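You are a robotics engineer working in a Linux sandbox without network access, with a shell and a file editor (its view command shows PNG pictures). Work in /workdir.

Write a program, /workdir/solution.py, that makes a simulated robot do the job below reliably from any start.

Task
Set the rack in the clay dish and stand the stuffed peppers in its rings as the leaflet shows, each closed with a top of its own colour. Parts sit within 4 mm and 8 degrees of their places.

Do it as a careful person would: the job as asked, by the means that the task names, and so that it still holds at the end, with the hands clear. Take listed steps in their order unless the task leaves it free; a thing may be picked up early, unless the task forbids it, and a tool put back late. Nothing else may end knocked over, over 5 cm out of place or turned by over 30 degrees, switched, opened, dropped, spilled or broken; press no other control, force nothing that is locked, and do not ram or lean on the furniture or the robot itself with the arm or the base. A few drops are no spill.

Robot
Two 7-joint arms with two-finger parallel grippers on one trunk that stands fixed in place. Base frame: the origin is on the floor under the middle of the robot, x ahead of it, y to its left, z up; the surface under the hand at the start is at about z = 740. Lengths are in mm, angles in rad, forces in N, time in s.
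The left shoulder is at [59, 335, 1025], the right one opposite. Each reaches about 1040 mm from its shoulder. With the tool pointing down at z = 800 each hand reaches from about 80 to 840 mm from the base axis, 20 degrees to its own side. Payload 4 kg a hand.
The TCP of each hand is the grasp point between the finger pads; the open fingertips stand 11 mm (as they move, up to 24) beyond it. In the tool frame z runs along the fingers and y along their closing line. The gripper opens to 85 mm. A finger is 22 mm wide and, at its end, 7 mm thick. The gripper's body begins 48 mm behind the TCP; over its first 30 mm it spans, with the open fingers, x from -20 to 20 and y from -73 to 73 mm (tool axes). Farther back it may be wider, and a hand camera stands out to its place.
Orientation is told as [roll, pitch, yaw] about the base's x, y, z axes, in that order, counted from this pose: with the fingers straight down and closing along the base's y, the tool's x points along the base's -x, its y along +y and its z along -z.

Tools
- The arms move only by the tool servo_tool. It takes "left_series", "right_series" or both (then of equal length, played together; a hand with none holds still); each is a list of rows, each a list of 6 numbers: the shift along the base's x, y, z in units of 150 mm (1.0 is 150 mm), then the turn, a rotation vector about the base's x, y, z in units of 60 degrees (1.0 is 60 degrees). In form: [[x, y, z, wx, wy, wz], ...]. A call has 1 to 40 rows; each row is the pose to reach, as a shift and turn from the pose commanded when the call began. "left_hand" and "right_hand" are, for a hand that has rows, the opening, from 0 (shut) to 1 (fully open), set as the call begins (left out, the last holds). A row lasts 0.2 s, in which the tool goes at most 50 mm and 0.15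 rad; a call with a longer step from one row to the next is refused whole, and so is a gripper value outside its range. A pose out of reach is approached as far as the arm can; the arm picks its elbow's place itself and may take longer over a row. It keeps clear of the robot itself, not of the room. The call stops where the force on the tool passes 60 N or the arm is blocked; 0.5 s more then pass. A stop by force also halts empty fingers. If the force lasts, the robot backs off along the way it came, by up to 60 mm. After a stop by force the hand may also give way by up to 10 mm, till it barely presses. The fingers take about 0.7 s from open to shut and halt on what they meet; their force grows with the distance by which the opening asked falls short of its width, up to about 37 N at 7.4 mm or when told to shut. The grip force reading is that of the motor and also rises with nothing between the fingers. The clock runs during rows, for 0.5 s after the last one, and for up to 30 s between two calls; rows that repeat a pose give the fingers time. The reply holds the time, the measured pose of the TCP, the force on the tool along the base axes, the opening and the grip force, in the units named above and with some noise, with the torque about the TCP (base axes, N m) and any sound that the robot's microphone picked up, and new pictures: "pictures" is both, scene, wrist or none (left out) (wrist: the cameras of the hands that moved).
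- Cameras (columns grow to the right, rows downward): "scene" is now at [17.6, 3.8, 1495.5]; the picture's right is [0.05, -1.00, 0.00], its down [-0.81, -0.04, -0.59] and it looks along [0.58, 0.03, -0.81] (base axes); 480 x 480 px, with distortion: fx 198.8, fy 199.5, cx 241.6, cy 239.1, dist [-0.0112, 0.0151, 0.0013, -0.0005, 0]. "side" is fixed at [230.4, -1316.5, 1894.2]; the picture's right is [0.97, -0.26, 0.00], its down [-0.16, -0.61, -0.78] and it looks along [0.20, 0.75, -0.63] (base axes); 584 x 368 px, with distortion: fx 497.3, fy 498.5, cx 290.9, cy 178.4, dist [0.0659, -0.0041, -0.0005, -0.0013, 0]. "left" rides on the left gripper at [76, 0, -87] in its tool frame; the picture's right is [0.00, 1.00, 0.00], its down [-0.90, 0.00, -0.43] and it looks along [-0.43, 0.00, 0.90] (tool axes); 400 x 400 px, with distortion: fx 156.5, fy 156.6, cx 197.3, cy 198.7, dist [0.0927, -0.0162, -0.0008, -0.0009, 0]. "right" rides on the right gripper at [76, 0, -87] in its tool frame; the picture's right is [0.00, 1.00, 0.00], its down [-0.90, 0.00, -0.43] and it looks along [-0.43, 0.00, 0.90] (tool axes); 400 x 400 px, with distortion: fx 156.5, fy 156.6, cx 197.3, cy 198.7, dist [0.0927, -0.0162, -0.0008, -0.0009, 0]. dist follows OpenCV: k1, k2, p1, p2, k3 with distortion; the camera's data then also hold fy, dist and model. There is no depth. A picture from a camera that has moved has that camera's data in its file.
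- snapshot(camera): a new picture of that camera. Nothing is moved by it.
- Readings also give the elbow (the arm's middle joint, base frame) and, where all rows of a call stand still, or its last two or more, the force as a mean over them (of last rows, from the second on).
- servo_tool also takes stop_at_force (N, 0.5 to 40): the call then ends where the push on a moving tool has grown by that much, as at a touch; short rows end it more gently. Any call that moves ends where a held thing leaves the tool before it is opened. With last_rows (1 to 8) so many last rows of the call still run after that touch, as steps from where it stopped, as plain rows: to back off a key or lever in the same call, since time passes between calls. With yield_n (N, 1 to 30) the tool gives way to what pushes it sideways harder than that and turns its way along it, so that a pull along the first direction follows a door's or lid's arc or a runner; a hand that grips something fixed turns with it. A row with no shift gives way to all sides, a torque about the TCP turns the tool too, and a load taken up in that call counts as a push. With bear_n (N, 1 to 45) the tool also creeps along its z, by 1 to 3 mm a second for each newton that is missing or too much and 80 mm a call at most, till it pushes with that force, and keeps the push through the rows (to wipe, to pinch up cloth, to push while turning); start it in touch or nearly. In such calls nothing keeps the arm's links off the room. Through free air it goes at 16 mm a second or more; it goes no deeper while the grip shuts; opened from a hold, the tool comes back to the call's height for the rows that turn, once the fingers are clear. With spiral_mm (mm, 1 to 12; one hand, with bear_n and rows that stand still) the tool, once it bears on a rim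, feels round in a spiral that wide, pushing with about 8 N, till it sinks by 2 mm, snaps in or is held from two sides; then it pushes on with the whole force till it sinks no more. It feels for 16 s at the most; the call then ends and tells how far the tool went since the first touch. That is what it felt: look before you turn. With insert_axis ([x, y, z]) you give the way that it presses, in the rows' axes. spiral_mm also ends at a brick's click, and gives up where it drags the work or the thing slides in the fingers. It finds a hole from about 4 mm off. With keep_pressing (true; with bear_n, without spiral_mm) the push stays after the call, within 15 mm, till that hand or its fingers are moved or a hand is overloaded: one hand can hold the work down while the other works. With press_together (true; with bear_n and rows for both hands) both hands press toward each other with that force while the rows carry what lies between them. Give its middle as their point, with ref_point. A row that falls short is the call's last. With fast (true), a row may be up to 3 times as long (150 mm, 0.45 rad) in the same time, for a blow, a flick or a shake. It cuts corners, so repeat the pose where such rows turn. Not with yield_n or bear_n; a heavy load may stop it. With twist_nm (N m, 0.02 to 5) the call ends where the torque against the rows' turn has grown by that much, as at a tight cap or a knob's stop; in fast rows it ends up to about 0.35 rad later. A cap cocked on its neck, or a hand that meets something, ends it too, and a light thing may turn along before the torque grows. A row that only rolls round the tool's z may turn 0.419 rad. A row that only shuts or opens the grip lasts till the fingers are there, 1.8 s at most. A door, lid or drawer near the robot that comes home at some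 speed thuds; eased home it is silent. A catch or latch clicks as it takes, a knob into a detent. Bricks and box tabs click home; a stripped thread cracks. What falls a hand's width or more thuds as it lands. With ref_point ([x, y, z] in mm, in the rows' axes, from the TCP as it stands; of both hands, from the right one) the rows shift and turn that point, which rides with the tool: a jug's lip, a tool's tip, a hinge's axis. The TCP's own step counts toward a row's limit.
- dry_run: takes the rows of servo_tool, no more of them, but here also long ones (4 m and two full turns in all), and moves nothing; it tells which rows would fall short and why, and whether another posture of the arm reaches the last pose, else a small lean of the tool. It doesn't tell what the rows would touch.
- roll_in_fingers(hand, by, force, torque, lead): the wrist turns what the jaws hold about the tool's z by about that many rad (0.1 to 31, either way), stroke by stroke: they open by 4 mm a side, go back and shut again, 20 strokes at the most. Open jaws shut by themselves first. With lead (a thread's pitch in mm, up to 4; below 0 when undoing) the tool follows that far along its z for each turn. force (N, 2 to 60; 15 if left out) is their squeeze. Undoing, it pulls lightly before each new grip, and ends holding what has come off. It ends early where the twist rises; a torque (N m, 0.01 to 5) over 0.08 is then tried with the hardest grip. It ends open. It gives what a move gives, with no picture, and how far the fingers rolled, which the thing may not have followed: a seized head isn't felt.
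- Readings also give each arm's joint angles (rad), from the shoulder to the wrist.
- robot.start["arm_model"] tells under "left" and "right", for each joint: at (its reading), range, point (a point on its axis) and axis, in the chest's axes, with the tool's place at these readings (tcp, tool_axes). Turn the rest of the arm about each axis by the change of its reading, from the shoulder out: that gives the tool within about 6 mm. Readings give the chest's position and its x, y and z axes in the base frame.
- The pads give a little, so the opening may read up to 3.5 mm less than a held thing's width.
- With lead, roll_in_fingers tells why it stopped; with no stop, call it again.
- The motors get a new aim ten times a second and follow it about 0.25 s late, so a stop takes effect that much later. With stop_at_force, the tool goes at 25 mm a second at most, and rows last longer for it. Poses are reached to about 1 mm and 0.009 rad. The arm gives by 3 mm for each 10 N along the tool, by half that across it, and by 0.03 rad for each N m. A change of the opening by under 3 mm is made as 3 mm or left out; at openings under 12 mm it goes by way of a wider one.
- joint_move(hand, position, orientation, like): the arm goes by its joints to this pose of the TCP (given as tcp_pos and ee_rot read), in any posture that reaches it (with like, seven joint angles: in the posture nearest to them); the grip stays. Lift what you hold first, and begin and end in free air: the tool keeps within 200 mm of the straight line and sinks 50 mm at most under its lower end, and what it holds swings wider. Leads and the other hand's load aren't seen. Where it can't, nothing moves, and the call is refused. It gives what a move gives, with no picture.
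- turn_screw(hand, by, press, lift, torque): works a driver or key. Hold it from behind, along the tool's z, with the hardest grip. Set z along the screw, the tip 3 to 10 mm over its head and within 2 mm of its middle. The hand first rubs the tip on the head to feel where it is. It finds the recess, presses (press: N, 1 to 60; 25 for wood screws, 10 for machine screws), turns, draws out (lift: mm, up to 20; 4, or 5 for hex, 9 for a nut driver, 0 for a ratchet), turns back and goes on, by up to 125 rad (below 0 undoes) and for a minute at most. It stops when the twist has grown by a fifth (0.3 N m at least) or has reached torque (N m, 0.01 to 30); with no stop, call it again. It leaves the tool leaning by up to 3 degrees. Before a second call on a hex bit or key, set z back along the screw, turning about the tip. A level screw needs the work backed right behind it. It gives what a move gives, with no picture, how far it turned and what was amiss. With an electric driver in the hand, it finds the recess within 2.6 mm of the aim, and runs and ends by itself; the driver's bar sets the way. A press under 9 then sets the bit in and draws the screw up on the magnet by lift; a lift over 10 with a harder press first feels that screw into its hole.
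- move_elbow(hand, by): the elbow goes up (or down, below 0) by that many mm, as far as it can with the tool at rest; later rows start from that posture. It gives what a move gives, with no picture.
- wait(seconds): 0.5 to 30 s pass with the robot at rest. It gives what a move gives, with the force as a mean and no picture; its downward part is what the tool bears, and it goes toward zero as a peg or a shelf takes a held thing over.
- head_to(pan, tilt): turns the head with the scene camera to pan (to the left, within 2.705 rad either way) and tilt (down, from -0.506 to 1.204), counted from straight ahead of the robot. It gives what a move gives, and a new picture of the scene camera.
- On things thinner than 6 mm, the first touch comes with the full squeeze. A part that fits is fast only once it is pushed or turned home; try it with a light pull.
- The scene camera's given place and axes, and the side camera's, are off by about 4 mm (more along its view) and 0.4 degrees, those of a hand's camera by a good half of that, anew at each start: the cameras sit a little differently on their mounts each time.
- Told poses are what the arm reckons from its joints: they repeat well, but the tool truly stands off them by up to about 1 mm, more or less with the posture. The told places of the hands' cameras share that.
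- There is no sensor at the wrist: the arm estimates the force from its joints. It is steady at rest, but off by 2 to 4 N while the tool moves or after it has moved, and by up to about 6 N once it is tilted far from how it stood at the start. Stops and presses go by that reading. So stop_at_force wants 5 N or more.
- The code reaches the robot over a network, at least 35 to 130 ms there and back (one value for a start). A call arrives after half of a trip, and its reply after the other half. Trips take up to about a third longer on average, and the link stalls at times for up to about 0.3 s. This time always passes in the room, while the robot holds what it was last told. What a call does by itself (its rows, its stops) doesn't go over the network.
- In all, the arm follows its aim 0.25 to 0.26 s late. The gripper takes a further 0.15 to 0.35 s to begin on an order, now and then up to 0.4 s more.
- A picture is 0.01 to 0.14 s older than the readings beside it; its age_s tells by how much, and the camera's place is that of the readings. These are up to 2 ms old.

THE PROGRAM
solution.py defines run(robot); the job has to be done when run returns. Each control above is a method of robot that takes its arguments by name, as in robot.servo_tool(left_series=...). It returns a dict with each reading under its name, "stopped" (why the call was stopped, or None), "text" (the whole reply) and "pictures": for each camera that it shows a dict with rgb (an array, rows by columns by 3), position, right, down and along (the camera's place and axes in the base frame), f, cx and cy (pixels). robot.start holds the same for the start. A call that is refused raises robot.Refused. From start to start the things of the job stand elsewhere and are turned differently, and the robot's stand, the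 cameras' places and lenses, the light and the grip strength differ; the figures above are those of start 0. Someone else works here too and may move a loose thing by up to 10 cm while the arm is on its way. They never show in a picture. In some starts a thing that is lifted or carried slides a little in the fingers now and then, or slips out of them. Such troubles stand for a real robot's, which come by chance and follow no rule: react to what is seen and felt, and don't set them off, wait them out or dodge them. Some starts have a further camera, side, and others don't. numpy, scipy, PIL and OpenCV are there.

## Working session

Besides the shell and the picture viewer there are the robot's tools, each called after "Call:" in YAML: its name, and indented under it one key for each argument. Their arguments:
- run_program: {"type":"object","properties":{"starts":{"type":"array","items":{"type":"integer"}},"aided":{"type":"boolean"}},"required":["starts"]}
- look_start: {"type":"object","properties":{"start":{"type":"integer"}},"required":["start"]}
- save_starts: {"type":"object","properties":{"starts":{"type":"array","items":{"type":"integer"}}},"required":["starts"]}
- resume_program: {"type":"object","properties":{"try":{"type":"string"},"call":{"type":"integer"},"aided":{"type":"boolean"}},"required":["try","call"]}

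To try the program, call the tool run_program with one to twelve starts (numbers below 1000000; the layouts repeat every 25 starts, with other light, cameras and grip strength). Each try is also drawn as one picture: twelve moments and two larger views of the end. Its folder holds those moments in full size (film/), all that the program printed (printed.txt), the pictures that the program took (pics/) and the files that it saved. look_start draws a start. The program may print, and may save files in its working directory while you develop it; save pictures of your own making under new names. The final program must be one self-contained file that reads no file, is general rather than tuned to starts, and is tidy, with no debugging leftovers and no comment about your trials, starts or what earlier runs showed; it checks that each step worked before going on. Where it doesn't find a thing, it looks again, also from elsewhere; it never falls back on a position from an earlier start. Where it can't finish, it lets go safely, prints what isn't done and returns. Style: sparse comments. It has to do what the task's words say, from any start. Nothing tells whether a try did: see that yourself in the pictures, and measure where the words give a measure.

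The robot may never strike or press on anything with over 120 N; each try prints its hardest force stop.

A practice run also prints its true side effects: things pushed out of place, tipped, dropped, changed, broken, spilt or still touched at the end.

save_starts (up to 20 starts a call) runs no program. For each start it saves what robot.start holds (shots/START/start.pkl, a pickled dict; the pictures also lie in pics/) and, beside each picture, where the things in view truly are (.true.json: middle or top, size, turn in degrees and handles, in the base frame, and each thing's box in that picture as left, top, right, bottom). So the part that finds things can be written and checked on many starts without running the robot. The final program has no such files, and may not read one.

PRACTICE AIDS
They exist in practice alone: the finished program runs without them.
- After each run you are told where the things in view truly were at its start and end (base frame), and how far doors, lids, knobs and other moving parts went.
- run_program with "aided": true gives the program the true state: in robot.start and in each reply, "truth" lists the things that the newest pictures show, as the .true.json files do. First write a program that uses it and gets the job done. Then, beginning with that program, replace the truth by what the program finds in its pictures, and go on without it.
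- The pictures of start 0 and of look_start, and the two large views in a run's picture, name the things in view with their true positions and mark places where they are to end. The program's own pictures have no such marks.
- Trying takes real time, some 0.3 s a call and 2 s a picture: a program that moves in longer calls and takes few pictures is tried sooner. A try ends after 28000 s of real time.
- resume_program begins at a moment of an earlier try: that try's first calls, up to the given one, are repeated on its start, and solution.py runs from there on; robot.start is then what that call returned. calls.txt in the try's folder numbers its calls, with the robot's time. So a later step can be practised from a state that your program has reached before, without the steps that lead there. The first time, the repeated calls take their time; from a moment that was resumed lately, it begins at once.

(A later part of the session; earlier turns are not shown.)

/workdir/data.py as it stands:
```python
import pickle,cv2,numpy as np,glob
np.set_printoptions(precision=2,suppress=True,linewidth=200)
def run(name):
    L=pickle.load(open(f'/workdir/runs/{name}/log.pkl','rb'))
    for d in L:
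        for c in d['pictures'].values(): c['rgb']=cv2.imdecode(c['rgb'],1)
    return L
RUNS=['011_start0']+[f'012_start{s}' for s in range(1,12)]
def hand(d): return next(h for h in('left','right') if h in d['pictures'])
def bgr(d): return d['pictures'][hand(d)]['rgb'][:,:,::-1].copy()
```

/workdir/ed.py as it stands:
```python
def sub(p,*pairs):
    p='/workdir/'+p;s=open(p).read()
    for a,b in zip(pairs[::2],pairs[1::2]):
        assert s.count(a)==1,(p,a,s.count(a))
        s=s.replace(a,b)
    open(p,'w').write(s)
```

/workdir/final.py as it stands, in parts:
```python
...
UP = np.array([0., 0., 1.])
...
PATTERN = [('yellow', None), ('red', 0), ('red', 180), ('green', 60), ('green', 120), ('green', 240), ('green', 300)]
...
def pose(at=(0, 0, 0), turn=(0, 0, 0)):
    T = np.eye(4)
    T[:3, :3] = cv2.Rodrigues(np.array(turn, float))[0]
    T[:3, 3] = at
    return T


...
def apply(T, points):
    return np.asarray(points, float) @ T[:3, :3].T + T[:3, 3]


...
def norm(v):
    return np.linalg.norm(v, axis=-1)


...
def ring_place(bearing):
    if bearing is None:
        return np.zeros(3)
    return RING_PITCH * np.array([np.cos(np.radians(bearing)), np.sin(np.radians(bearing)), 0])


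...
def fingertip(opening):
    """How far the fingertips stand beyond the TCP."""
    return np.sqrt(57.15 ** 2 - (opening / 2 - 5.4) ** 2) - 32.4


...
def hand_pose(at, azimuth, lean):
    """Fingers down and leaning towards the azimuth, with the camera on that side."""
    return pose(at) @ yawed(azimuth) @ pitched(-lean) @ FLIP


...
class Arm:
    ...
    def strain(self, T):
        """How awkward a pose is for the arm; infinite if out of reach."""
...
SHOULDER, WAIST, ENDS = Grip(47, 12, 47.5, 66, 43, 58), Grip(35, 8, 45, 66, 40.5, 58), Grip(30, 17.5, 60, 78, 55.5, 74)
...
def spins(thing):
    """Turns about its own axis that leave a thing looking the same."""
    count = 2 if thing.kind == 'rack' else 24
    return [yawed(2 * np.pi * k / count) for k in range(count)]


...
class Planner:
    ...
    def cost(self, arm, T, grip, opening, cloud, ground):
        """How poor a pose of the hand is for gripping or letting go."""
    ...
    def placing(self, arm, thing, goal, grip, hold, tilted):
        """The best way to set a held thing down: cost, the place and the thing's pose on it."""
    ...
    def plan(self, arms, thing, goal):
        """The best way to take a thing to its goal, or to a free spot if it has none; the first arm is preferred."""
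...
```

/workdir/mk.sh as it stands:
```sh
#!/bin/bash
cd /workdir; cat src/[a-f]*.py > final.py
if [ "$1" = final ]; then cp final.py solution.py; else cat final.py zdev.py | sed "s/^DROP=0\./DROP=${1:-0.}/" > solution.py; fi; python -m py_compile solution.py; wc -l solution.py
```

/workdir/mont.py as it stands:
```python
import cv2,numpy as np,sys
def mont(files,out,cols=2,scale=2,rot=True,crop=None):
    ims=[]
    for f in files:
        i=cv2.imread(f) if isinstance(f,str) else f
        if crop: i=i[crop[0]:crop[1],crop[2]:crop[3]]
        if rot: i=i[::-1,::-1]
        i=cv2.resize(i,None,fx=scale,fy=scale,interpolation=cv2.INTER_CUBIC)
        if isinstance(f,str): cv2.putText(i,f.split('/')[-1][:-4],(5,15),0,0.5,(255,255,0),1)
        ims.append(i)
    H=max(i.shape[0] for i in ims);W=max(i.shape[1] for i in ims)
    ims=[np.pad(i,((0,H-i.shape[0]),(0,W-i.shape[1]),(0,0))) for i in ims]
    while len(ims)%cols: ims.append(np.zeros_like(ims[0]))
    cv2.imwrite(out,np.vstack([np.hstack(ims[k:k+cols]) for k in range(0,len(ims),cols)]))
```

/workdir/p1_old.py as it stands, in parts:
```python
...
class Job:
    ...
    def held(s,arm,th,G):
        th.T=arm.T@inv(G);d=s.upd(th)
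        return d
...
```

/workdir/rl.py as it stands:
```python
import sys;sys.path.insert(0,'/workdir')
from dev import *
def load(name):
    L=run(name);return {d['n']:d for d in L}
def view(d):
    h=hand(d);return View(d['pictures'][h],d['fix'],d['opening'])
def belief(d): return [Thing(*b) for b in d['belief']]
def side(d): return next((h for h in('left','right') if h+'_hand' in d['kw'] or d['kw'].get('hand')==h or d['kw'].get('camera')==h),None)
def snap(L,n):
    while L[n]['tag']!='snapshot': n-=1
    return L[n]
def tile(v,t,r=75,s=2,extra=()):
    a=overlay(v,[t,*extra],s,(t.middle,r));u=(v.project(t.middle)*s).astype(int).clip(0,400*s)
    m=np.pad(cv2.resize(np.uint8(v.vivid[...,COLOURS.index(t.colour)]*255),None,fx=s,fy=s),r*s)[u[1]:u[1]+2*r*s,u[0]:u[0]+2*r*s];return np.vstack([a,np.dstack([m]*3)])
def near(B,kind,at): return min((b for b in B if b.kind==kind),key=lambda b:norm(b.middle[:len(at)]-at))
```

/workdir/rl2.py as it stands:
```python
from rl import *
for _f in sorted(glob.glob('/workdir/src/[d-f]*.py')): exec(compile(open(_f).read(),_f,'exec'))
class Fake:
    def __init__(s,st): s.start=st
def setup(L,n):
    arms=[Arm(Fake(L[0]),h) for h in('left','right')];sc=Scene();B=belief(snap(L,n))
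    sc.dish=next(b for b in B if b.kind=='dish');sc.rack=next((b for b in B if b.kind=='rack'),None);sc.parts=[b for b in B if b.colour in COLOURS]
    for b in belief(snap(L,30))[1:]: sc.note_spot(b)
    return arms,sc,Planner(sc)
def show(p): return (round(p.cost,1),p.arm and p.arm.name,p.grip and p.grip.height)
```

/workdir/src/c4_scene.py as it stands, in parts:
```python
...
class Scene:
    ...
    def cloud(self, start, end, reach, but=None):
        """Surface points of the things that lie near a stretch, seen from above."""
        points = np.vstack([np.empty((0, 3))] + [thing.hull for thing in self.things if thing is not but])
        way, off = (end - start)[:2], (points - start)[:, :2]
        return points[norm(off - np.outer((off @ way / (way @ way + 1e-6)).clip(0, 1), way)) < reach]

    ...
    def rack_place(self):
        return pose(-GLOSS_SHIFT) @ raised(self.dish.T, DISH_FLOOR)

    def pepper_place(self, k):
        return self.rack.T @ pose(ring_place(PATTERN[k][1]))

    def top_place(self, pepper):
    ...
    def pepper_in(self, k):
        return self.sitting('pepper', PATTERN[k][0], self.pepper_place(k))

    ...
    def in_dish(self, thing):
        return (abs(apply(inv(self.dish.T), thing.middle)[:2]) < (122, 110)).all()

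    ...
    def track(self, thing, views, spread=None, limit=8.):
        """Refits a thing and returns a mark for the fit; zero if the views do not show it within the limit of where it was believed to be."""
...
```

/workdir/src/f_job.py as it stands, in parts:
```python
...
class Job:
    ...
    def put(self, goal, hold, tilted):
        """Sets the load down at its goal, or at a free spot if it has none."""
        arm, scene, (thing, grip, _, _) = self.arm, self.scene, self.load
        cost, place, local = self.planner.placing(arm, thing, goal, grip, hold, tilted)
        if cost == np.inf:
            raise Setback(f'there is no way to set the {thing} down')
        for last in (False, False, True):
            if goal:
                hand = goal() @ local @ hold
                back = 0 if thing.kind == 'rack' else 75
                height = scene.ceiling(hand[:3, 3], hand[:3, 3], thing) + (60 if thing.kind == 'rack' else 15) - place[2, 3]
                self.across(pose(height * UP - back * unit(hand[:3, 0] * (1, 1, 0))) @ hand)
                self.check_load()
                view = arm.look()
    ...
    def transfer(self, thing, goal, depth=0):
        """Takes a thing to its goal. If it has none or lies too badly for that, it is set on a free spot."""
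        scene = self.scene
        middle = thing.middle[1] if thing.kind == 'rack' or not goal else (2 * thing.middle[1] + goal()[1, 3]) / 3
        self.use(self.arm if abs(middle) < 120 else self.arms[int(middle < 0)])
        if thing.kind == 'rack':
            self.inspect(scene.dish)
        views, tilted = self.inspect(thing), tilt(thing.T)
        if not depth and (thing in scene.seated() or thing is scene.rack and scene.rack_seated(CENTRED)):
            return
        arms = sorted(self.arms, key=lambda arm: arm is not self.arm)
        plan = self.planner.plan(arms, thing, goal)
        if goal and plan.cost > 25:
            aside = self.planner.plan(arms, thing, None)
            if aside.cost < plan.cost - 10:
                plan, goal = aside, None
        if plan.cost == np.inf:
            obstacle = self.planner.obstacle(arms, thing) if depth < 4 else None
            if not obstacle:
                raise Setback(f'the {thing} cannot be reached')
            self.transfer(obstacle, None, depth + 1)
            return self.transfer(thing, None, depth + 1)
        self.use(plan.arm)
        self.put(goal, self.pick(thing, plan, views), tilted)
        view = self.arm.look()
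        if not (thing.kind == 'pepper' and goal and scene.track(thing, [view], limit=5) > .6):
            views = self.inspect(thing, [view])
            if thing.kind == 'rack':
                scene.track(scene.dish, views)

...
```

```bash
cd /workdir && cat src/c1_view.py src/c2_round.py src/c3_big.py
```

```text
# ---------------------------------------------------------------- cameras

# A hand camera's nominal pose in the tool frame; its columns are the picture's right, down and along.
MOUNT = pose((75.8, 0, -87)) @ pitched(np.radians(-25.5)) @ yawed(np.pi / 2)

# Edges of the fully open gripper against the background, in the tool frame; the background is on their right.
OUTLINE = np.array([
    [8.85, 47.99, 10.95, 8.85, 42.34, 10.95], [7.96, 42.62, 10.95, -4.95, 42.58, 10.96],
    [-10.37, 42.62, 9.48, -10.38, 42.58, -23.47], [7.84, 55.59, -21.05, 7.84, 55.42, .81],
    [13.27, 47.03, -28.55, 13.27, 33.83, -43.46], [10.43, 14.09, -48.31, 10.42, 7.82, -48.33],
    [10.43, 6.3, -48.75, 10.43, .33, -50.31], [8.37, 19.54, -51.31, 8.37, 16.76, -49.98],
    [8.62, 24.05, -56., 8.62, 22.68, -54.24], [7.68, 66.53, -33.4, 7.68, 60.77, -31.23],
    [10.43, 16.42, -52.47, 10.43, 15.16, -49.9]]).reshape(-1, 2, 3)


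def project(lens, T, points):
    """Pixels of the points in a camera at pose T; those out of its sight land far outside the picture."""
    local = (np.asarray(points, float) - T[:3, 3]) @ T[:3, :3]
    depth = np.maximum(local[..., 2], 1.)
    x, y = local[..., 0] / depth, local[..., 1] / depth
    k1, k2, p1, p2, k3 = lens.get('dist', np.zeros(5))
    r = np.minimum(x * x + y * y, 3.5)
    gain = 1 + r * (k1 + r * (k2 + r * k3))
    u = x * gain + 2 * p1 * np.clip(x * y, -2, 2) + p2 * (r + 2 * np.minimum(x * x, r))
    v = y * gain + 2 * p2 * np.clip(x * y, -2, 2) + p1 * (r + 2 * np.minimum(y * y, r))
    return np.stack([u * lens['f'] + lens['cx'], v * lens.get('fy', lens['f']) + lens['cy']], -1).clip(-5e3, 5e3)


def sample(image, pixels):
    flat = np.asarray(pixels, np.float32).reshape(-1, pixels.shape[-2], 2)
    values = cv2.remap(image, flat, None, cv2.INTER_LINEAR, borderMode=cv2.BORDER_CONSTANT)
    return values.reshape(pixels.shape[:-1] + image.shape[2:])


def right_of(tangent):
    return unit(np.stack([-tangent[..., 1], tangent[..., 0]], -1))


def peak(response, steps):
    """Place and height of each row's peak."""
    best = response.argmax(1).clip(3, len(steps) - 4)
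    near = response[np.arange(len(best))[:, None], best[:, None] + np.arange(-3, 4)]
    weight = (near - .7 * near[:, 3:4]).clip(0) + 1e-9
    return steps[best] + (steps[1] - steps[0]) * (weight @ np.arange(-3, 4)) / weight.sum(1), near[:, 3]


def calibrate(pictures):
    """How a hand camera truly sits relative to its told pose, from the outline of the open fingers."""
    edges = np.vstack([OUTLINE, OUTLINE[:, ::-1] * (1, -1, 1)])
    points = np.linspace(edges[:, 0], edges[:, 1], 6, axis=1).reshape(-1, 3)
    ahead = points + .01 * np.repeat(edges[:, 1] - edges[:, 0], 6, 0)
    greys = [cv2.GaussianBlur(p['rgb'].mean(2).astype(np.float32), (0, 0), .7) for p in pictures]

    def mount(x):
        return pose(MOUNT[:3, 3] + x[:3], x[3:6] / 1000) @ pose(-MOUNT[:3, 3]) @ MOUNT

    x = np.zeros(7)
    for window in (12, 6, 3, 3):
        pixels = project(pictures[0], mount(x), points)
        normals = right_of(project(pictures[0], mount(x), ahead) - pixels)
        steps = np.arange(-window, window + .01, .25)
        rays = pixels[:, None] + steps[:, None] * normals[:, None]
        found = []
        for grey in greys:
            dark = sample(grey, rays - 2.5 * normals[:, None]) < 2 * np.median(grey[-40:-10, 180:220]) + 25
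            rise = sample(grey, rays + .5 * normals[:, None]) - sample(grey, rays - .5 * normals[:, None])
            found.append(peak(rise * dark, steps))
        shift, strength = np.stack(found, 1)

        def misfit(x):
            off = ((project(pictures[0], mount(x), points) - pixels) * normals).sum(1) + x[6] - shift
            return np.r_[off[strength > 12] * 10 / window, x / (5, 5, 5, 8, 8, 8, 1)]

        x = least_squares(misfit, x, loss='cauchy').x
    return inv(MOUNT) @ mount(x)


COLOURS = ('red', 'green', 'yellow')


def ramp(value, low, high):
    return np.clip((value - low) / (high - low), 0, 1)


def colour_maps(rgb):
    """How surely each pixel shows a colour in any shade, and each of COLOURS as vividly as a pepper does."""
    r, g, b = np.moveaxis(rgb + 3, -1, 0)
    red = ramp((g + 1.5 * abs(g - b)) / r, .7, .52)
    green = ramp(g / r, .98, 1.1) * ramp(b / g, .85, .72) * ramp(g, 18, 30)
    yellow = ramp((g - b) / r, .33, .46) * ramp(g / r - .25 * ramp(r, 200, 245), .92, .8) * ramp(r, 40, 70)
    olive = ramp(g / r, .82, 1.) * ramp(b / g, .85, .7) * ramp(r, 230, 190)
    stalk = ramp(b / g, .36, .46) * ramp(b / g, .8, .66) * ramp(g / r, .92, 1.04)
    sunlit = ramp(r, 238, 250) * ramp(g, 225, 245) * ramp((g - b) / r, .02, .4)
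    hue = (g - b) / np.maximum(r - b, 1)
    clay = ramp(hue, .39, .32) * ramp(hue, .08, .15) * ramp(b / r, .85, .72)
    vivid = [red * ramp(b / r, .56, .42), green * ramp(b / g, .6, .47), yellow * ramp(hue, .48, .55)]
    return dict(red=red, green=green, yellow=np.maximum(yellow, sunlit), olive=olive, stalk=stalk, clay=clay), np.stack(vivid, -1)


def paint(canvas, pixels, value, corner=0):
    cv2.fillConvexPoly(canvas, np.round((cv2.convexHull(np.float32(pixels)) - corner) * 8).astype(np.int32), value, shift=3)


class View:
    """A hand camera's picture, without the pixels that the hand hides."""

    def __init__(self, picture, correction, opening):
        self.lens = picture
        self.T = np.eye(4)
        self.T[:3] = np.array([picture[key] for key in ('right', 'down', 'along', 'position')]).T
        self.T = self.T @ correction
        self.eye = self.T[:3, 3]
        self.rgb = cv2.GaussianBlur(picture['rgb'].astype(np.float32), (0, 0), .6)
        self.maps, self.vivid = colour_maps(self.rgb)
        self.steel = (self.rgb[..., 2] + 4) / (self.rgb[..., 0] + 8)
        self.glare = self.rgb[..., :2].min(2) > 235
        self.clear = np.pad(np.ones(np.subtract(self.rgb.shape[:2], 4), np.float32), 2)
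        for box, mirror in itertools.product(hand_boxes(opening + 1)[:5], (1, -1)):
            corners = np.array(list(itertools.product(*box))) * (1.1, mirror, 1)
            paint(self.clear, project(picture, MOUNT @ correction, corners), 0)

    def project(self, points):
        return project(self.lens, self.T, points)

    def pixel_size(self, point):
        return max((point - self.eye) @ self.T[:3, 2], 30) / self.lens['f']

    def shows(self, thing):
        """The part of the thing that lies in the picture and clear of the hand."""
        return sample(self.clear, self.project(thing.hull[::5])).mean()


# ---------------------------------------------------------------- peppers and tops

STALK, BARE = 4, 5
PARTS = {'body': lathe(PEPPER), 'plug': lathe(PLUG, 16), 'disc': lathe(DISC), 'calyx': lathe(CALYX, 16), 'stem': lathe(STEM, 16),
         'dish': np.vstack([rounded_box(118 - inset, 106 - inset, 20, z, 300) for inset, z in ((2, 2.7), (0, 6), (0, 35.5), (1.2, 38.3))])}


def parts(view, thing):
    """The convex parts of a thing from back to front: name, label and points."""
    if thing.kind == 'dish':
        return [('dish', BARE, apply(thing.T, PARTS['dish']))]
    eye = apply(inv(thing.T), view.eye)
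    label = COLOURS.index(thing.colour) + 1
    if thing.kind == 'top':
        order = [('plug', BARE), ('disc', label), ('calyx', STALK), ('stem', STALK)][::1 if eye[2] > 10 else -1]
        return [(name, mark, apply(thing.T, PARTS[name])) for name, mark in order]
    found = [('body', label, apply(thing.T, PARTS['body']))]
    if eye[2] - 60 > .35 * norm(eye[:2]):
        mouth = circle(19.1, 59.5, 36)
        mouth[(mouth[:, :2] * (eye - mouth)[:, :2]).sum(1) < 0, 2] = 56.
        found.append(('mouth', BARE, apply(thing.T, mouth)))
    return found


def blinds(kind):
    """The dish's wall or the rack's grips in small convex pieces, which may hide a pepper or a top."""
    if kind == 'rack':
        return [np.array(list(itertools.product((x - 7, x + 7), (-26, 26), (62, 76))), float) for x in (-109, 109)]
    rings = [rounded_box(118 - inset, 106 - inset, 20, z, 40) for inset, z in ((0, 0), (0, 40), (6, 40))]
    return [np.vstack([ring[[k - 1, k]] for ring in rings]) for k in range(len(rings[0]))]


BLINDS = {kind: blinds(kind) for kind in ('dish', 'rack')}


def draw(view, things):
    """Label and distance pictures of the things."""
    pieces = []
    for thing in things:
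        if thing.kind in BLINDS:
            pieces += [(norm(points.mean(0) - view.eye), BARE, points) for points in (apply(thing.T, b) for b in BLINDS[thing.kind])]
        elif view.shows(thing) > 0:
            pieces += [(norm(thing.middle - view.eye), label, points) for _, label, points in parts(view, thing)]
    labels, depth = np.zeros(view.clear.shape, np.uint8), np.full(view.clear.shape, 1e4, np.float32)
    for distance, label, points in sorted(pieces, key=lambda piece: -piece[0]):
        pixels = view.project(points)
        if abs(pixels).max() < 900:
            paint(labels, pixels, label)
            paint(depth, pixels, float(distance))
    return labels, depth


def grown(mask, size):
    return cv2.dilate(mask.astype(np.uint8), cv2.getStructuringElement(cv2.MORPH_ELLIPSE, (2 * size + 1,) * 2)) > 0


class Sight:
    """A view together with the things already known to be in it."""

    def __init__(self, view, known):
        self.view = view
        labels, depth = draw(view, known)
        self.depth = cv2.erode(depth, np.ones((3, 3))) * view.clear
        self.free = np.stack([~grown((labels == k + 1) | (labels == STALK), 2) for k in range(len(COLOURS))], -1).astype(np.float32)
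        self.spare = view.vivid * self.free

    def overlap(self, thing, any_shade):
        """Areas in mm2: where the thing should show its colours, where it does, and colour that spills round it."""
        view, size = self.view, self.view.pixel_size(thing.middle)
        corner = np.round(view.project(thing.middle) - 75 / size).clip(0).astype(int)
        box = tuple(slice(corner[k], corner[k] + int(150 / size)) for k in (1, 0))
        seen = self.depth[box] > norm(thing.middle - view.eye)
        if not seen.any():
            return np.zeros(3)
        labels = np.zeros(seen.shape, np.uint8)
        for _, label, points in parts(view, thing):
            paint(labels, view.project(points), label, np.float32(corner))
        own = COLOURS.index(thing.colour)
        due = met = 0
        skin = view.maps[thing.colour][box] if any_shade else view.vivid[box][..., own]
        for label, shown in ((own + 1, skin), (STALK, view.maps['olive'][box])):
            core = cv2.blur(np.float32(labels == label), (5, 5)) ** 2 * (labels == label) * seen * ~view.glare[box]
            due, met = due + core.sum(), met + (core * cv2.dilate(shown, np.ones((3, 3)))).sum()
        around = grown(labels > 0, int(8 / size) + 1) & ~grown((labels > 0) & (labels != BARE), 1) & seen
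        return np.array([due, met, self.spare[box][around, own].sum()]) * size ** 2

    def scan(self, points, normals, reach, margin):
        """Steps in pixels across the points, the pixels there, and whether nothing hides them."""
        steps = np.arange(-round(2 * reach) - margin, round(2 * reach) + margin + 1) / 2
        rays = self.view.project(points)[:, None] + steps[:, None] * normals[:, None]
        return steps, rays, sample(self.depth, rays) > norm(points - self.view.eye)[:, None] - 15

    def borders(self, points, normals, colour, reach):
        """Where the colour ends, across each point of an outline."""
        steps, rays, seen = self.scan(points, normals, reach, 6)
        rgb, shade = sample(self.view.rgb, rays), sample(self.view.maps[colour], rays)
        light = rgb.sum(2) + 60
        tint = rgb / light[..., None]
        contrast = .4 * norm(rgb[:, 8:-4] - rgb[:, 4:-8]) / light[:, 6:-6] + norm(tint[:, 8:-4] - tint[:, 4:-8])
        inside = np.max([shade[:, k:k - 12] for k in (0, 2, 4)], 0)
        step = (inside - (shade[:, 10:-2] + shade[:, 12:]) / 2).clip(0)
        response = contrast * step * (seen[:, 2:-10] & seen[:, 10:-2]) * np.exp(-.5 * (steps[6:-6] / reach) ** 2)
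        offset, strength = peak(response, steps[6:-6])
        keep = seen[:, len(steps) // 2]
        return points[keep], normals[keep], offset[keep], ramp(strength[keep], .008, .04)

    def wires(self, points, normals, reach, size):
        """Where a grey wire runs, across each point."""
        side = int(2 * (2.5 / size + 1.5))
        steps, rays, seen = self.scan(points, normals, reach, side)
        steel = cv2.blur(sample(self.view.steel, rays), (side // 2 | 1, 1))
        ridge = steel[:, side:-side] - np.maximum(steel[:, :-2 * side], steel[:, 2 * side:])
        response = ridge * (seen[:, :-2 * side] & seen[:, 2 * side:]) * np.exp(-.5 * (steps[side:-side] / reach) ** 2)
        offset, strength = peak(response, steps[side:-side])
        keep = seen[:, len(steps) // 2]
        return points[keep], normals[keep], offset[keep], ramp(strength[keep], .005, .035)

    def edges(self, thing, window):
        """Points of the thing's edges, their directions across in the picture, the offsets found and their weights."""
        view, size = self.view, self.view.pixel_size(thing.middle)
        reach = window / size + 2
        if thing.kind == 'rack':
            points = apply(thing.T, WIRES)
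            along = view.project(apply(thing.T, WIRES + WIRE_WAYS)) - view.project(points)
            return self.wires(points, right_of(along), reach, size)
        found, pieces = [(np.empty((0, 3)), np.empty((0, 2)), [], [])], parts(view, thing)
        for k, (name, label, solid) in enumerate(pieces):
            points, normals = outline(view, solid, {'calyx': 16, 'stem': 20, 'dish': 120}.get(name, 36))
            local, beyond = abs(apply(inv(thing.T), points)), view.project(points) + normals
            keep = local[:, 1] > 38 if name == 'dish' else np.full(len(points), name != 'plug')
            if name in ('body', 'disc'):
                keep &= sample(self.free, beyond)[:, label - 1] > .5
            if label == STALK:
                for other in (other for j, (_, mark, other) in enumerate(pieces) if j > k or (j < k and mark == STALK)):
                    hull = cv2.convexHull(np.float32(view.project(other)))
                    keep &= [cv2.pointPolygonTest(hull, pixel.tolist(), True) < -.5 for pixel in beyond]
            if keep.any():
                found.append(self.borders(points[keep], normals[keep] * (-1 if name == 'mouth' else 1),
                                          'stalk' if label == STALK else thing.colour, reach))
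        return [np.concatenate(column) for column in zip(*found)]


def outline(view, points, count):
    """Evenly spaced points on the outline of a convex part, and their outward directions in the picture."""
    pixels = view.project(points)
    order = cv2.convexHull(np.float32(pixels), returnPoints=False)[:, 0]
    order = np.r_[order, order[0]]
    run = np.r_[0, np.cumsum(norm(np.diff(pixels[order], axis=0)) + 1e-6)]
    at = (np.arange(count) + .5) * run[-1] / count
    chosen = np.stack([np.interp(at, run, points[order, k]) for k in range(3)], 1)
    ring = view.project(chosen)
    return chosen, -right_of(np.roll(ring, -1, 0) - np.roll(ring, 1, 0))


def fit(thing, sights, windows, spread):
    """Moves the thing onto the edges that the pictures show; returns the share of its outline that found one.

    spread tells how far off it may be: sideways, in height, in tilt and in turn about the upright.
    A seventh unknown takes up the blur and glare that shift all edges alike.
    """
    stiffness = 1 / np.array([*spread, .6])[[0, 0, 1, 2, 2, 3, 4]] ** 2
    moved, support = np.zeros(7), 0.
    for window in windows:
        middle, rows = thing.middle, []
        for sight in sights:
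            points, normals, offset, weight = sight.edges(thing, window)
            pixels = sight.view.project(points)
            slope = np.stack([((sight.view.project(points + e) - pixels) * normals).sum(1) for e in np.eye(3)], 1)
            size = 1 / (norm(slope) + 1e-6)
            rows.append(np.c_[unit(slope), np.cross(points - middle, unit(slope)), size, offset * size, weight,
                              np.hypot(.5, .45 * size)])
        rows = np.vstack(rows)
        if len(rows) < 6:
            return 0.
        J, (offset, weight, noise) = rows[:, :7], rows[:, 7:].T
        change = np.zeros(7)
        for scale in (window / 2, window / 4, window / 6):
            error = offset - J @ change
            W = weight / noise ** 2 / (1 + (error / np.maximum(scale, noise)) ** 2) / 4
            change = np.linalg.solve((J.T * W) @ J + np.diag(stiffness), (J.T * W) @ offset - stiffness * moved)
        moved[:6] += change[:6]
        thing.T = pose(middle + change[:3], change[3:6]) @ pose(-middle) @ thing.T
        support = np.mean(weight * (abs(offset - J @ change) < 2.2 * noise))
    return support


def likeness(thing, sights, any_shade=False):
    due, met, spill = np.sum([sight.overlap(thing, any_shade) for sight in sights], 0)
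    return met / (due + spill + 30)


def attitudes(kind):
    """Directions in which a loose pepper or top may point."""
    leans = (.7, 1.45, 2.3) if kind == 'pepper' else (.7, 1.4, 2.1)
    return [UP, -UP] + [apply(yawed(a) @ pitched(lean), UP) for lean in leans for a in np.arange(8) * np.pi / 4]


def explain(point, colour, kinds, sights):
    """The pepper or top that best explains a patch of colour at the point, and a mark for it."""
    best = (0., None)
    for kind in kinds:
        guesses = [Thing(kind, colour, axis_pose(point - axis * MIDDLES[kind], axis)) for axis in attitudes(kind)]
        marks = [likeness(guess, sights[:4]) for guess in guesses]
        if max(marks) < .25:
            continue
        for k in {0, *np.argsort(marks)[-4:]}:
            support = fit(guesses[k], sights, (12, 8, 5, 3, 2), (20, 15, .5, 1))
            best = max(best, (.6 * likeness(guesses[k], sights) + .4 * support, guesses[k]), key=lambda pair: pair[0])
    return best


def search(views, known, wanted, low, high):
    """Things of the wanted kinds and colours within a box, besides the known ones; the likeliest come first."""
    grid = np.stack(np.meshgrid(*[np.arange(a, b, 7.) for a, b in zip(low, high)], indexing='ij'), -1).reshape(-1, 1, 3)
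    pixels = [np.float32(view.project(grid)) for view in views]
    found = []
    for colour in {colour for _, colour in wanted}:
        kinds = [kind for kind in ('pepper', 'top') if (kind, colour) in wanted]
        untried, votes = np.ones(len(grid), bool), None
        for _ in range(25):
            if votes is None:
                sights = [Sight(view, known + [thing for _, thing in found]) for view in views]
                votes = vote(sights, pixels, grid, COLOURS.index(colour))
            point = grid[np.argmax(votes * untried), 0]
            if (votes * untried).max() < .3:
                break
            near = sorted((s for s in sights if s.view.shows(Thing('top', colour, pose(point))) > .5),
                          key=lambda s: norm(s.view.eye - point))
            mark, thing = explain(point, colour, kinds, near[:6]) if len(near) > 1 else (0, None)
            untried &= norm((grid[:, 0] - point) * (1, 1, .5)) > 22
            if mark > .5 and all(norm(thing.middle - other.middle) > 22 for other in known + [t for _, t in found] if other.colour in COLOURS):
                found.append((mark, thing))
                votes = None
    return sorted(found, key=lambda pair: -pair[0])


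def vote(sights, pixels, grid, channel):
    """How well the pictures agree that something of the colour, not yet known, is at each grid point."""
    total = count = 0
    for sight, at in zip(sights, pixels):
        view, rows = sight.view, at.reshape(-1, 2)
        blur = 7 * view.lens['f'] / (view.eye[2] - BOARD)
        spare = cv2.GaussianBlur(sight.spare[..., channel] * view.clear, (0, 0), blur)
        seen = map_coordinates(sight.depth, rows.T[::-1], order=0) > norm(grid[:, 0] - view.eye)
        total, count = total + seen * np.sqrt(map_coordinates(spare, rows.T[::-1], order=0)), count + seen
    return total / (count + .7) * (count > 1)


# ---------------------------------------------------------------- dish and rack

CELL = 3.


def stencil(kind, yaw):
    """The dish or the rack from above: one layer for each cue, zero in sum."""
    def layer(shapes, width):
        canvas = np.zeros((121, 121), np.uint8)
        pixels = [np.round((apply(yawed(yaw), shape)[:, 1::-1] / CELL + 60) * 8).astype(np.int32) for shape in shapes]
        for shape in pixels:
            if width:
                cv2.polylines(canvas, [shape], True, 255, width, cv2.LINE_AA, 3)
            else:
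                cv2.fillConvexPoly(canvas, shape, 255, cv2.LINE_AA, 3)
        sharp = cv2.GaussianBlur(np.float32(canvas), (0, 0), .7)
        sharp -= cv2.GaussianBlur(sharp, (0, 0), 3 if width == 1 else 5)
        return sharp / abs(sharp).sum()

    if kind == 'dish':
        return [layer([rounded_box(118, 106, 20, 0, 300), rounded_box(132, 33, 2, 0, 300)], 0)]
    return [layer(LOOPS, 1), layer([line((x, -20, 0), (x, 20, 0), 100) for x in (-109, 109)], 4)]


def cues(kind, view):
    """What marks the dish or the rack in a picture, and how far above the foot."""
    if kind == 'dish':
        return [(view.maps['clay'], 40)]
    light = np.log(view.rgb.max(2) + 10)
    wire = cv2.morphologyEx(view.steel, cv2.MORPH_TOPHAT, np.ones((7, 7)))
    grip = ramp(cv2.morphologyEx(light, cv2.MORPH_BLACKHAT, np.ones((23, 23))), .2, .7) * ramp(view.steel, .55, .75)
    return [(ramp(wire, .02, .12), RING_HEIGHT), (.25 * grip, 69)]


def find_large(kind, views, known, low, high):
    """The dish or the rack with its foot within a box, and the share of its edges that the pictures show."""
    xs, ys = (np.arange(a - 150, b + 150, CELL) for a, b in zip(low[:2], high[:2]))
    plane = np.stack(np.meshgrid(xs, ys, [0.], indexing='ij'), -1)[:, :, 0]
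    layers = [cues(kind, view) for view in views]
    stencils = [(yaw, stencil(kind, yaw)) for yaw in np.radians(np.arange(0, 180, 3))]
    guesses = []
    for z in np.arange(low[2], high[2] + 1, 6 if kind == 'rack' else 12):
        flats = []
        for k, (_, height) in enumerate(layers[0]):
            pixels = [view.project(plane + (z + height) * UP) for view in views]
            weights = [sample(view.clear, at) * (300 / norm(plane + z * UP - view.eye)) ** 4 for view, at in zip(views, pixels)]
            total = sum(sample(layer[k][0], at) * weight for layer, at, weight in zip(layers, pixels, weights))
            flats.append(np.float32(total / (sum(weights) + .02)))
        for yaw, kernels in stencils:
            match = sum(cv2.filter2D(flat, -1, kernel) for flat, kernel in zip(flats, kernels))[50:-50, 50:-50]
            i, j = np.unravel_index(match.argmax(), match.shape)
            guesses.append((match[i, j], (xs[i + 50], ys[j + 50], z), yaw))
    sights, tried, best = [Sight(view, known) for view in views], [], (0., None)
    for _, at, yaw in sorted(guesses, reverse=True):
        if len(tried) < 6 and all(norm(np.subtract(at, a)) > 10 or abs(wrap(2 * (yaw - b))) > .3 for a, b in tried):
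            tried.append((at, yaw))
            thing = Thing(kind, 'clay' if kind == 'dish' else 'wire', pose(at) @ yawed(yaw))
            near = sorted((s for s in sights if s.view.shows(thing) > .4), key=lambda s: norm(s.view.eye - at))[:4]
            if near:
                best = max(best, (fit(thing, near, (10, 8, 6, 4, 3, 2), (15, 15, .15, .15)), thing), key=lambda pair: pair[0])
    return best
```

```bash
cd /workdir && awk -F'[][]' '$2>=195 && $2<=222' runs/017_start11/log.txt | cut -c1-200; cat dev.py
```

```text
[195] feel_to [ 0.3  0.6 -0. ] None [-1.6, -0.3, 0.1] 46.40 7.80
[196] feel_to [0.7 0.9 3.6] touch [-0.9, -0.9, 1.6] 46.40 8.60
[199] track 0.86 1 0.94 0.80 green pepper at [712. 139. 789.] tilt 0 err [ 1.3 -1.3 -0. ] true tilt 0
[199] === green pepper goal t 311.70
[206] track 0.88 2 0.90 0.87 green pepper at [ 845. -207.  784.] tilt 1 err [ 0.6 -1.1  1.8] true tilt 0
[206] track 0.81 2 0.80 0.81 green pepper at [ 845. -207.  782.] tilt 0 err [ 0.9 -0.9  0. ] true tilt 0
[206] measure True green pepper at [ 845. -207.  782.] tilt 0 err [ 0.9 -0.9  0. ] true tilt 0
[206] plan 6.33 right 47 0.48 True
[209] track 0.89 1 0.96 0.85 green pepper at [ 845. -208.  780.] tilt 1 err [ 0.8 -1.7 -1.8] true tilt 0
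[209] track 0.85 3 0.88 0.83 green pepper at [ 845. -207.  782.] tilt 0 err [ 1.  -1.4  0. ] true tilt 0
[210] feel_to [-0.7 -0.7  0.4] None [-1.4, -0.7, 0.9] 66.00 0.00
[211] track 0.92 1 0.93 0.91 green pepper at [ 844. -207.  780.] tilt 1 err [ 0.2 -1.4 -1.6] true tilt 0
[214] track 0.85 1 0.87 0.83 green pepper at [ 845. -210.  832.] tilt 1 err [ 0.3 -2.7 -4. ] true tilt 2
[214] !!! SETBACK there is no way to set the green pepper down
[217] feel_to [ 0.2 -0.2  1.6] None [0.2, 0.5, 2.6] 46.80 8.80
import sys,os,pickle,time
sys.path.insert(0,'/workdir')
from data import *
from mont import mont
for _f in sorted(glob.glob('/workdir/src/[a-c]*.py')): exec(compile(open(_f).read(),_f,'exec'))
def told(c):
    T=np.eye(4);T[:3]=np.array([c['right'],c['down'],c['along'],c['position']]).T;return T
def fixes(L): return {h:calibrate([d['pictures'][h] for d in L[:7] if h in d['pictures']]) for h in('left','right')}
def tkind(t):
    w=t['name'].split()
    return ('pepper',w[1]) if w[0]=='stuffed' else ('top',w[0]) if w[-1]=='top' else ('rack','wire') if w[-1]=='rack' else ('dish','clay') if w[-1]=='dish' else None
def tpose(t): return pose(np.array(t['centre'])-UP*t['size'][2]/2,UP*np.radians(t['yaw']))
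def mkview(d,F):
    h=hand(d);return View(d['pictures'][h],F[h],d[h+'_opening'])
def survey_views(L,F):
    return [View(L[0]['pictures'][h],F[h],85) for h in F]+[mkview(d,F) for d in L if d['tag']=='survey']
def truths(ds):
    return list({(t['name'],tuple(t['centre'])):t for d in ds for t in d['truth'] if tkind(t)}.values())
def boxmid(th): return apply(th.T,(0,0,{'pepper':30,'top':17.5,'rack':38.5,'dish':20}[th.kind]))
def cmp(th,T):
    c=[t for t in T if tkind(t)==(th.kind,th.colour)]
    if not c: return np.full(3,999.),0,None
    t=min(c,key=lambda t:norm(boxmid(th)-t['centre']));return boxmid(th)-t['centre'],np.degrees(tilt(th.T))-t['tilt'],t
def overlay(view,things,scale=2,crop=None):
    im=cv2.resize(view.lens['rgb'][:,:,::-1],None,fx=scale,fy=scale,interpolation=cv2.INTER_CUBIC)
    im=(im*(.6+.4*cv2.resize(view.clear,None,fx=scale,fy=scale))[...,None]+(1-cv2.resize(view.clear,None,fx=scale,fy=scale))[...,None]*[60,0,0]).astype(np.uint8)
    for th in things:
        if th.colour in COLOURS:
            for n,l,p in parts(view,th):
                u=cv2.convexHull(np.float32((view.project(p)+.5)*scale-.5));cv2.polylines(im,[np.round(u*8).astype(np.int32)],True,(255,255,0),1,cv2.LINE_AA,3)
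        else:
            for u in (view.project(th.hull)+.5)*scale-.5: cv2.circle(im,tuple(np.round(u*8).astype(int).tolist()),5,(255,0,255),-1,cv2.LINE_AA,3)
    if crop is not None:
        u=(view.project(crop[0])*scale).astype(int);r=int(crop[1]*scale);im=np.pad(im,((r,r),(r,r),(0,0)));u=u.clip(0,400*scale);im=im[u[1]:u[1]+2*r,u[0]:u[0]+2*r]
    return im
```

```bash
cd /workdir && python - <<'E'
from rl2 import *
L=load('017_start11')
arms,sc,pl=setup(L,206)
th=near(sc.parts,'pepper',(845,-207))
k=[k for k in range(7) if not sc.pepper_in(k)];print(k,[np.round(sc.pepper_place(i)[:3,3]) for i in k])
goal=partial(sc.pepper_place,k[0])
arm=arms[1]
for lean in np.arange(0,6)*.16:
    hold=hand_pose(47*UP,0,lean)@pose((0,0,12-fingertip(47.5)))
    place=goal();cloud=sc.cloud(place[:3,3],place[:3,3],200,th)
    print(round(lean,2),[round(min(pl.cost(arm,place@s@hold,SHOULDER,58,cloud,759),99),1) for s in spins(th)])
    print('    strain',[round(min(arm.strain(place@s@hold),99),1) for s in spins(th)])
print(show(pl.plan(arms[::-1],th,goal)))
E
awk -F'[][]' '$2>=394 && $2<=460' runs/017_start11/log.txt | grep -v track | cut -c1-200
```

```text
[6] [array([711., 208., 759.])]
0.0 [99, 99, 99, 99, 99, 99, 99, 99, 99, 99, 99, 99, 99, 99, 99, 99, 99, 99, 99, 99, 99, 99, 99, 99]
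    strain [99, 99, 99, 99, 99, 99, 99, 99, 99, 99, 99, 99, 99, 99, 99, 99, 99, 99, 99, 99, 99, 99, 99, 99]
0.16 [99, 99, 99, 99, 99, 99, 99, 99, 99, 99, 99, 99, 99, 99, 99, 99, 99, 99, 99, 99, 99, 99, 99, 99]
    strain [99, 99, 99, 99, 99, 99, 99, 99, 99, 99, 99, 99, 99, 99, 99, 99, 99, 99, 99, 99, 99, 99, 99, 99]
0.32 [99, 99, 99, 99, 99, 99, 99, 99, 99, 99, 99, 99, 99, 99, 99, 99, 99, 99, 99, 99, 99, 99, 99, 99]
    strain [99, 99, 99, 99, 99, 99, 99, 99, 99, 99, 99, 99, 99, 99, 99, 99, 99, 99, 99, 99, 99, 99, 99, 99]
0.48 [99, 99, 99, 99, 99, 99, 99, 99, 99, 99, 99, 99, 99, 99, 99, 99, 99, 99, 99, 99, np.float64(6.3), 99, 99, 99]
    strain [99, 99, 99, 99, 99, 99, 99, 99, 99, 99, 99, 99, 99, 99, 99, 99, 99, 99, 99, np.float64(2.6), np.float64(1.7), np.float64(1.6), np.float64(2.1), 99]
0.64 [99, 99, 99, 99, 99, 99, 99, 99, 99, 99, 99, 99, 99, 99, 99, 99, 99, 99, 99, 99, 99, 99, np.float64(6.5), 99]
    strain [99, 99, 99, 99, 99, 99, 99, 99, 99, 99, 99, 99, 99, 99, 99, 99, 99, 99, np.float64(2.4), np.float64(1.2), np.float64(2.5), np.float64(2.8), np.float64(1.4), np.float64(1.6)]
0.8 [99, 99, 99, 99, 99, 99, 99, 99, 99, 99, 99, 99, 99, 99, 99, 99, 99, 99, 99, 99, 99, 99, 99, 99]
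    strain [99, 99, 99, 99, 99, 99, 99, 99, 99, 99, 99, 99, 99, 99, 99, 99, 99, 99, np.float64(1.6), np.float64(7.6), np.float64(14.4), np.float64(15.5), np.float64(10.2), np.float64(2.6)]
(np.float64(6.3), 'right', 47)
[394] !!! SETBACK there is no way to set the green pepper down
[397] feel_to [-0.1 -0.9  1.9] None [-1.7, -0.5, 4.0] 46.80 7.90
[423] update 10 16 missing {} real t 576.45
[423] === green pepper goal t 646.20
[430] measure True green pepper at [ 846. -219.  782.] tilt 0 err [ 0.8 -1.5  0. ] true tilt 0
[430] plan 6.72 right 47 0.48 True
[435] feel_to [-0.4 -0.5 -0.3] None [-0.2, -1.5, 1.7] 66.40 0.00
[445] feel_to [-1.   0.  -0.4] None [-1.3, -1.4, 0.0] 46.40 7.30
[446] feel_to [-0.6  0.3  3.4] None [-1.7, -1.7, 3.4] 46.80 8.30
[449] === yellow top goal t 686.60
[457] measure True yellow top at [527. 351. 769.] tilt 0 err [ 0.7 -0.2  0.5] true tilt 0
[457] plan 0.93 left 28 0.00 True
```

```bash
cd /workdir && python - <<'E'
from ed import sub
sub('src/f_job.py',
'''        """Sets the load down at its goal, or at a free spot if it has none."""
        arm, scene, (thing, grip, _, _) = self.arm, self.scene, self.load
        cost, place, local = self.planner.placing(arm, thing, goal, grip, hold, tilted)
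        if cost == np.inf:
            raise''',
'''        """Sets the load down at its goal, or at a free spot if it has none or cannot be brought there as it is held."""
        arm, scene, (thing, grip, _, _) = self.arm, self.scene, self.load
        cost, place, local = self.planner.placing(arm, thing, goal, grip, hold, tilted)
        if cost == np.inf and goal:
            return self.put(None, hold, tilted)
        if cost == np.inf:
            raise''',
"if not (thing.kind == 'pepper' and goal and scene.track(","if not (thing.kind == 'pepper' and scene.in_dish(thing) and scene.track(")
sub('src/c4_scene.py',
'''        return self.rack.T @ pose(ring_place(PATTERN[k][1]))
''',
'''        """The ring's middle, drawn a little towards where it would be if the rack sat dead centre."""
        ring = self.rack.T @ pose(ring_place(PATTERN[k][1]))
        ideal = min((apply(self.rack_place(), side * ring_place(PATTERN[k][1])) for side in (1, -1)), key=lambda at: norm(at - ring[:3, 3]))
        return pose(((ideal - ring[:3, 3]) * (.5, .5, 0)).clip(-1, 1)) @ ring
''')
E
./mk.sh 0.25
```

```text
1490 solution.py
```

Call:
run_program:
  starts: [25,30]
  aided: true

```text
start 25: the program ran to its end; ended at 1353 s after 877 calls; force stops 0; side effects: none; picture: runs/018_start25/film.png
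truly, at the start (base frame, mm): clay dish middle [650.0, 75.0, 772.0], turned -90.0 degrees; pepper rack middle [733.0, 363.0, 790.0], turned -90.0 degrees; stuffed yellow pepper middle [643.0, -210.0, 782.0], turned -90.0 degrees; yellow pepper top middle [487.0, 380.0, 757.0], turned 39.0 degrees; stuffed red pepper middle [643.0, -125.0, 782.0], turned -53.0 degrees; red pepper top middle [556.0, -391.0, 757.0], turned -173.0 degrees; stuffed red pepper middle [809.0, -326.0, 782.0], turned -112.0 degrees; red pepper top middle [475.0, 190.0, 757.0], turned 27.0 degrees; stuffed green pepper middle [725.0, -125.0, 782.0], turned 21.0 degrees; green pepper top middle [486.0, 106.0, 757.0], turned 126.0 degrees; stuffed green pepper middle [643.0, -295.0, 782.0], turned 58.0 degrees; green pepper top middle [521.0, -223.0, 769.0], turned -163.0 degrees; stuffed green pepper middle [725.0, -210.0, 782.0], turned 95.0 degrees; green pepper top middle [571.0, 284.0, 769.0], turned -55.0 degrees; stuffed green pepper middle [727.0, -315.0, 782.0], turned -114.0 degrees; green pepper top middle [805.0, -101.0, 769.0], turned 118.0 degrees
truly, at the end (base frame, mm): clay dish middle [650.0, 75.0, 772.0], turned -90.0 degrees; pepper rack middle [651.0, 75.0, 797.0], turned -90.0 degrees; stuffed yellow pepper middle [651.0, 76.0, 789.0], turned -24.0 degrees; yellow pepper top middle [651.0, 77.0, 830.0], turned -78.0 degrees; stuffed red pepper middle [649.0, 144.0, 789.0], turned -56.0 degrees; red pepper top middle [652.0, 6.0, 830.0], turned -62.0 degrees; stuffed red pepper middle [651.0, 8.0, 789.0], turned -25.0 degrees; red pepper top middle [649.0, 143.0, 830.0], turned 39.0 degrees; stuffed green pepper middle [711.0, 109.0, 789.0], turned -136.0 degrees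; green pepper top middle [590.0, 108.0, 830.0], turned 169.0 degrees; stuffed green pepper middle [709.0, 42.0, 789.0], turned -48.0 degrees; green pepper top middle [710.0, 109.0, 830.0], turned -114.0 degrees; stuffed green pepper middle [590.0, 109.0, 789.0], turned 120.0 degrees; green pepper top middle [593.0, 43.0, 830.0], turned -32.0 degrees; stuffed green pepper middle [592.0, 42.0, 789.0], turned -26.0 degrees; green pepper top middle [709.0, 44.0, 830.0], turned 56.0 degrees
Looking again: the wire rack is not in the fingers.
Looking again: the green pepper is not in the fingers.
Looking again: the green pepper is not in the fingers.
Looking again: the green pepper is not in the fingers.
Looking again: the green pepper is not where it was.
Looking again: the green pepper is not in the fingers.
Looking again: the green top is not in the fingers.

start 30: the program ran to its end; ended at 1125 s after 758 calls; force stops 0; side effects: none; picture: runs/018_start30/film.png
truly, at the start (base frame, mm): clay dish middle [705.0, 60.0, 772.0], turned -177.0 degrees; pepper rack middle [783.0, 313.0, 790.0], turned -90.0 degrees; stuffed yellow pepper middle [693.0, -260.0, 782.0], turned -90.0 degrees; yellow pepper top middle [611.0, 401.0, 769.0], turned 111.0 degrees; stuffed red pepper middle [691.0, -157.0, 782.0], turned 36.0 degrees; red pepper top middle [537.0, -195.0, 757.0], turned -135.0 degrees; stuffed red pepper middle [775.0, -345.0, 782.0], turned -16.0 degrees; red pepper top middle [539.0, 408.0, 757.0], turned -23.0 degrees; stuffed green pepper middle [775.0, -259.0, 782.0], turned 125.0 degrees; green pepper top middle [573.0, -299.0, 769.0], turned -80.0 degrees; stuffed green pepper middle [855.0, -373.0, 782.0], turned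 -12.0 degrees; green pepper top middle [552.0, -401.0, 757.0], turned 8.0 degrees; stuffed green pepper middle [699.0, -431.0, 762.0], turned -166.0 degrees; green pepper top middle [551.0, 268.0, 762.0], turned 7.0 degrees; stuffed green pepper middle [857.0, -260.0, 782.0], turned 132.0 degrees; green pepper top middle [849.0, -189.0, 769.0], turned -3.0 degrees
truly, at the end (base frame, mm): clay dish middle [705.0, 60.0, 772.0], turned -177.0 degrees; pepper rack middle [706.0, 62.0, 797.0], turned -177.0 degrees; stuffed yellow pepper middle [705.0, 62.0, 789.0], turned -100.0 degrees; yellow pepper top middle [705.0, 61.0, 830.0], turned 1.0 degrees; stuffed red pepper middle [776.0, 65.0, 789.0], turned -7.0 degrees; red pepper top middle [776.0, 64.0, 830.0], turned -58.0 degrees; stuffed red pepper middle [638.0, 58.0, 789.0], turned -9.0 degrees; red pepper top middle [638.0, 57.0, 830.0], turned 35.0 degrees; stuffed green pepper middle [736.0, 124.0, 789.0], turned 179.0 degrees; green pepper top middle [674.0, 1.0, 830.0], turned 1.0 degrees; stuffed green pepper middle [674.0, 1.0, 789.0], turned 69.0 degrees; green pepper top middle [744.0, 5.0, 830.0], turned 131.0 degrees; stuffed green pepper middle [743.0, 6.0, 789.0], turned -47.0 degrees; green pepper top middle [737.0, 125.0, 830.0], turned 158.0 degrees; stuffed green pepper middle [668.0, 120.0, 789.0], turned -169.0 degrees; green pepper top middle [667.0, 119.0, 830.0], turned 17.0 degrees
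Looking again: the wire rack is not in the fingers.
Looking again: the wire rack is not in the fingers.
Looking again: the green pepper is not in the fingers.
Looking again: the green pepper is not in the fingers.
Looking again: the yellow top is not in the fingers.
Looking again: the green top is not in the fingers.
```

```bash
cd /workdir && python ev.py 018 && for s in 25 30; do echo == $s; grep -E "###|!!!|aside|NOT THERE|STOPPED|REFUSED|measure" runs/018_start$s/log.txt | grep -A2 -E "###|aside|NOT THERE|STOPPED|REFUSED" | cut -c1-150; done
```

```text
018_start30 rack [1.  2.  6.5] max p-dish 3.4 p-rack 1.8 t-p 1.4 t-dish 4.2 tilt 0.0 z 830.0-830.0 end real 924.67 ['37', '73', '262', '308', '415', '653']
018_start25 rack [1.  0.  6.5] max p-dish 1.8 p-rack 2.1 t-p 2.2 t-dish 3.2 tilt 0.0 z 830.0-830.0 end real 1098.97 ['37', '153', '219', '266', '351', '457', '739']
mean [ 0.57  1.5  -0.43  0.5   0.14 -0.29  0.71  1.21] sd [0.97 1.02 0.97 0.69 0.64 1.1  1.15 1.47]
== 25
[35] ### TEST DROP wire rack [621.   58.  910.2]
[37] !!! SETBACK the wire rack is not in the fingers
[59] measure True yellow pepper at [ 643. -211.  782.] tilt 0 err [-0.4 -0.7  0. ] true tilt 0
--
[151] ### TEST DROP green pepper [516.9  87.3 908.3]
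[153] !!! SETBACK the green pepper is not in the fingers
[185] measure True green pepper at [ 725. -211.  782.] tilt 0 err [ 0.3 -0.7  0. ] true tilt 0
--
  STOPPED 219 servo_tool stopped in row 3 (right hand): the held thing left the tool; the commanded pose is now the measured one
[219] go NOT THERE [ 641.4 -295.9  883.2] [ 641.1 -294.9  882.6] 0.0, 0.0, 1.0]]|head pan, tilt: [0.014, 0.951]|stopped in row 3 (right hand): the hel
[219] !!! SETBACK the green pepper is not in the fingers
[253] measure True green pepper at [ 647. -297.  782.] tilt 0 err [0.5 0.1 0. ] true tilt 0
[264] ### TEST DROP green pepper [538.1  34.3 904.2]
[266] !!! SETBACK the green pepper is not in the fingers
[300] measure True green pepper at [ 727. -315.  782.] tilt 0 err [-0.2 -0.4  0. ] true tilt 0
--
[455] ### TEST DROP green pepper [641.6 148.9 908.5]
[457] !!! SETBACK the green pepper is not in the fingers
[489] measure True green pepper at [712. 109. 810.] tilt 168 err [-0.7 -0.2  1.6] true tilt 168
--
[737] ### TEST DROP green top [564.9 264.3 908.2]
[739] !!! SETBACK the green top is not in the fingers
[771] measure True green top at [565. 252. 769.] tilt 0 err [-0.3  0.3  0.5] true tilt 0
== 30
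[35] ### TEST DROP wire rack [723.  127.9 880.4]
[37] !!! SETBACK the wire rack is not in the fingers
[58] measure True clay dish at [704.  59. 772.] tilt 0 err [-1.4 -0.5 -0. ] true tilt 0
--
[71] ### TEST DROP wire rack [679.5  86.6 887.1]
[73] !!! SETBACK the wire rack is not in the fingers
[96] measure True yellow pepper at [ 694. -261.  782.] tilt 0 err [ 0.7 -1.   0. ] true tilt 0
--
[260] ### TEST DROP green pepper [ 703.8 -425.7  842.1]
[262] !!! SETBACK the green pepper is not in the fingers
[296] measure True green pepper at [ 628. -458.  765.] tilt 86 err [-0.   0.4  1.8] true tilt 83
[306] ### TEST DROP green pepper [ 669.8 -348.   858.5]
[308] !!! SETBACK the green pepper is not in the fingers
[342] measure True green pepper at [ 636. -268.  776.] tilt 85 err [-0.2  0.   1.4] true tilt 83
--
  STOPPED 415 servo_tool stopped in row 6 (left hand): the held thing left the tool; the commanded pose is now the measured one
[415] go NOT THERE [619.5 280.6 896.3] [633.6  96.3 895.8] .0]]|head pan, tilt: [0.037, 0.705]|heard: thud|stopped in row 6 (left hand): the held thin
[415] !!! SETBACK the yellow top is not in the fingers
[449] measure True yellow top at [616. 320. 769.] tilt 0 err [1.2 0.9 0.5] true tilt 0
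--
[651] ### TEST DROP green top [ 590.9 -160.8  882.3]
[653] !!! SETBACK the green top is not in the fingers
[685] measure True green top at [ 599. -154.  769.] tilt 0 err [0.7 0.6 0.5] true tilt 0
```

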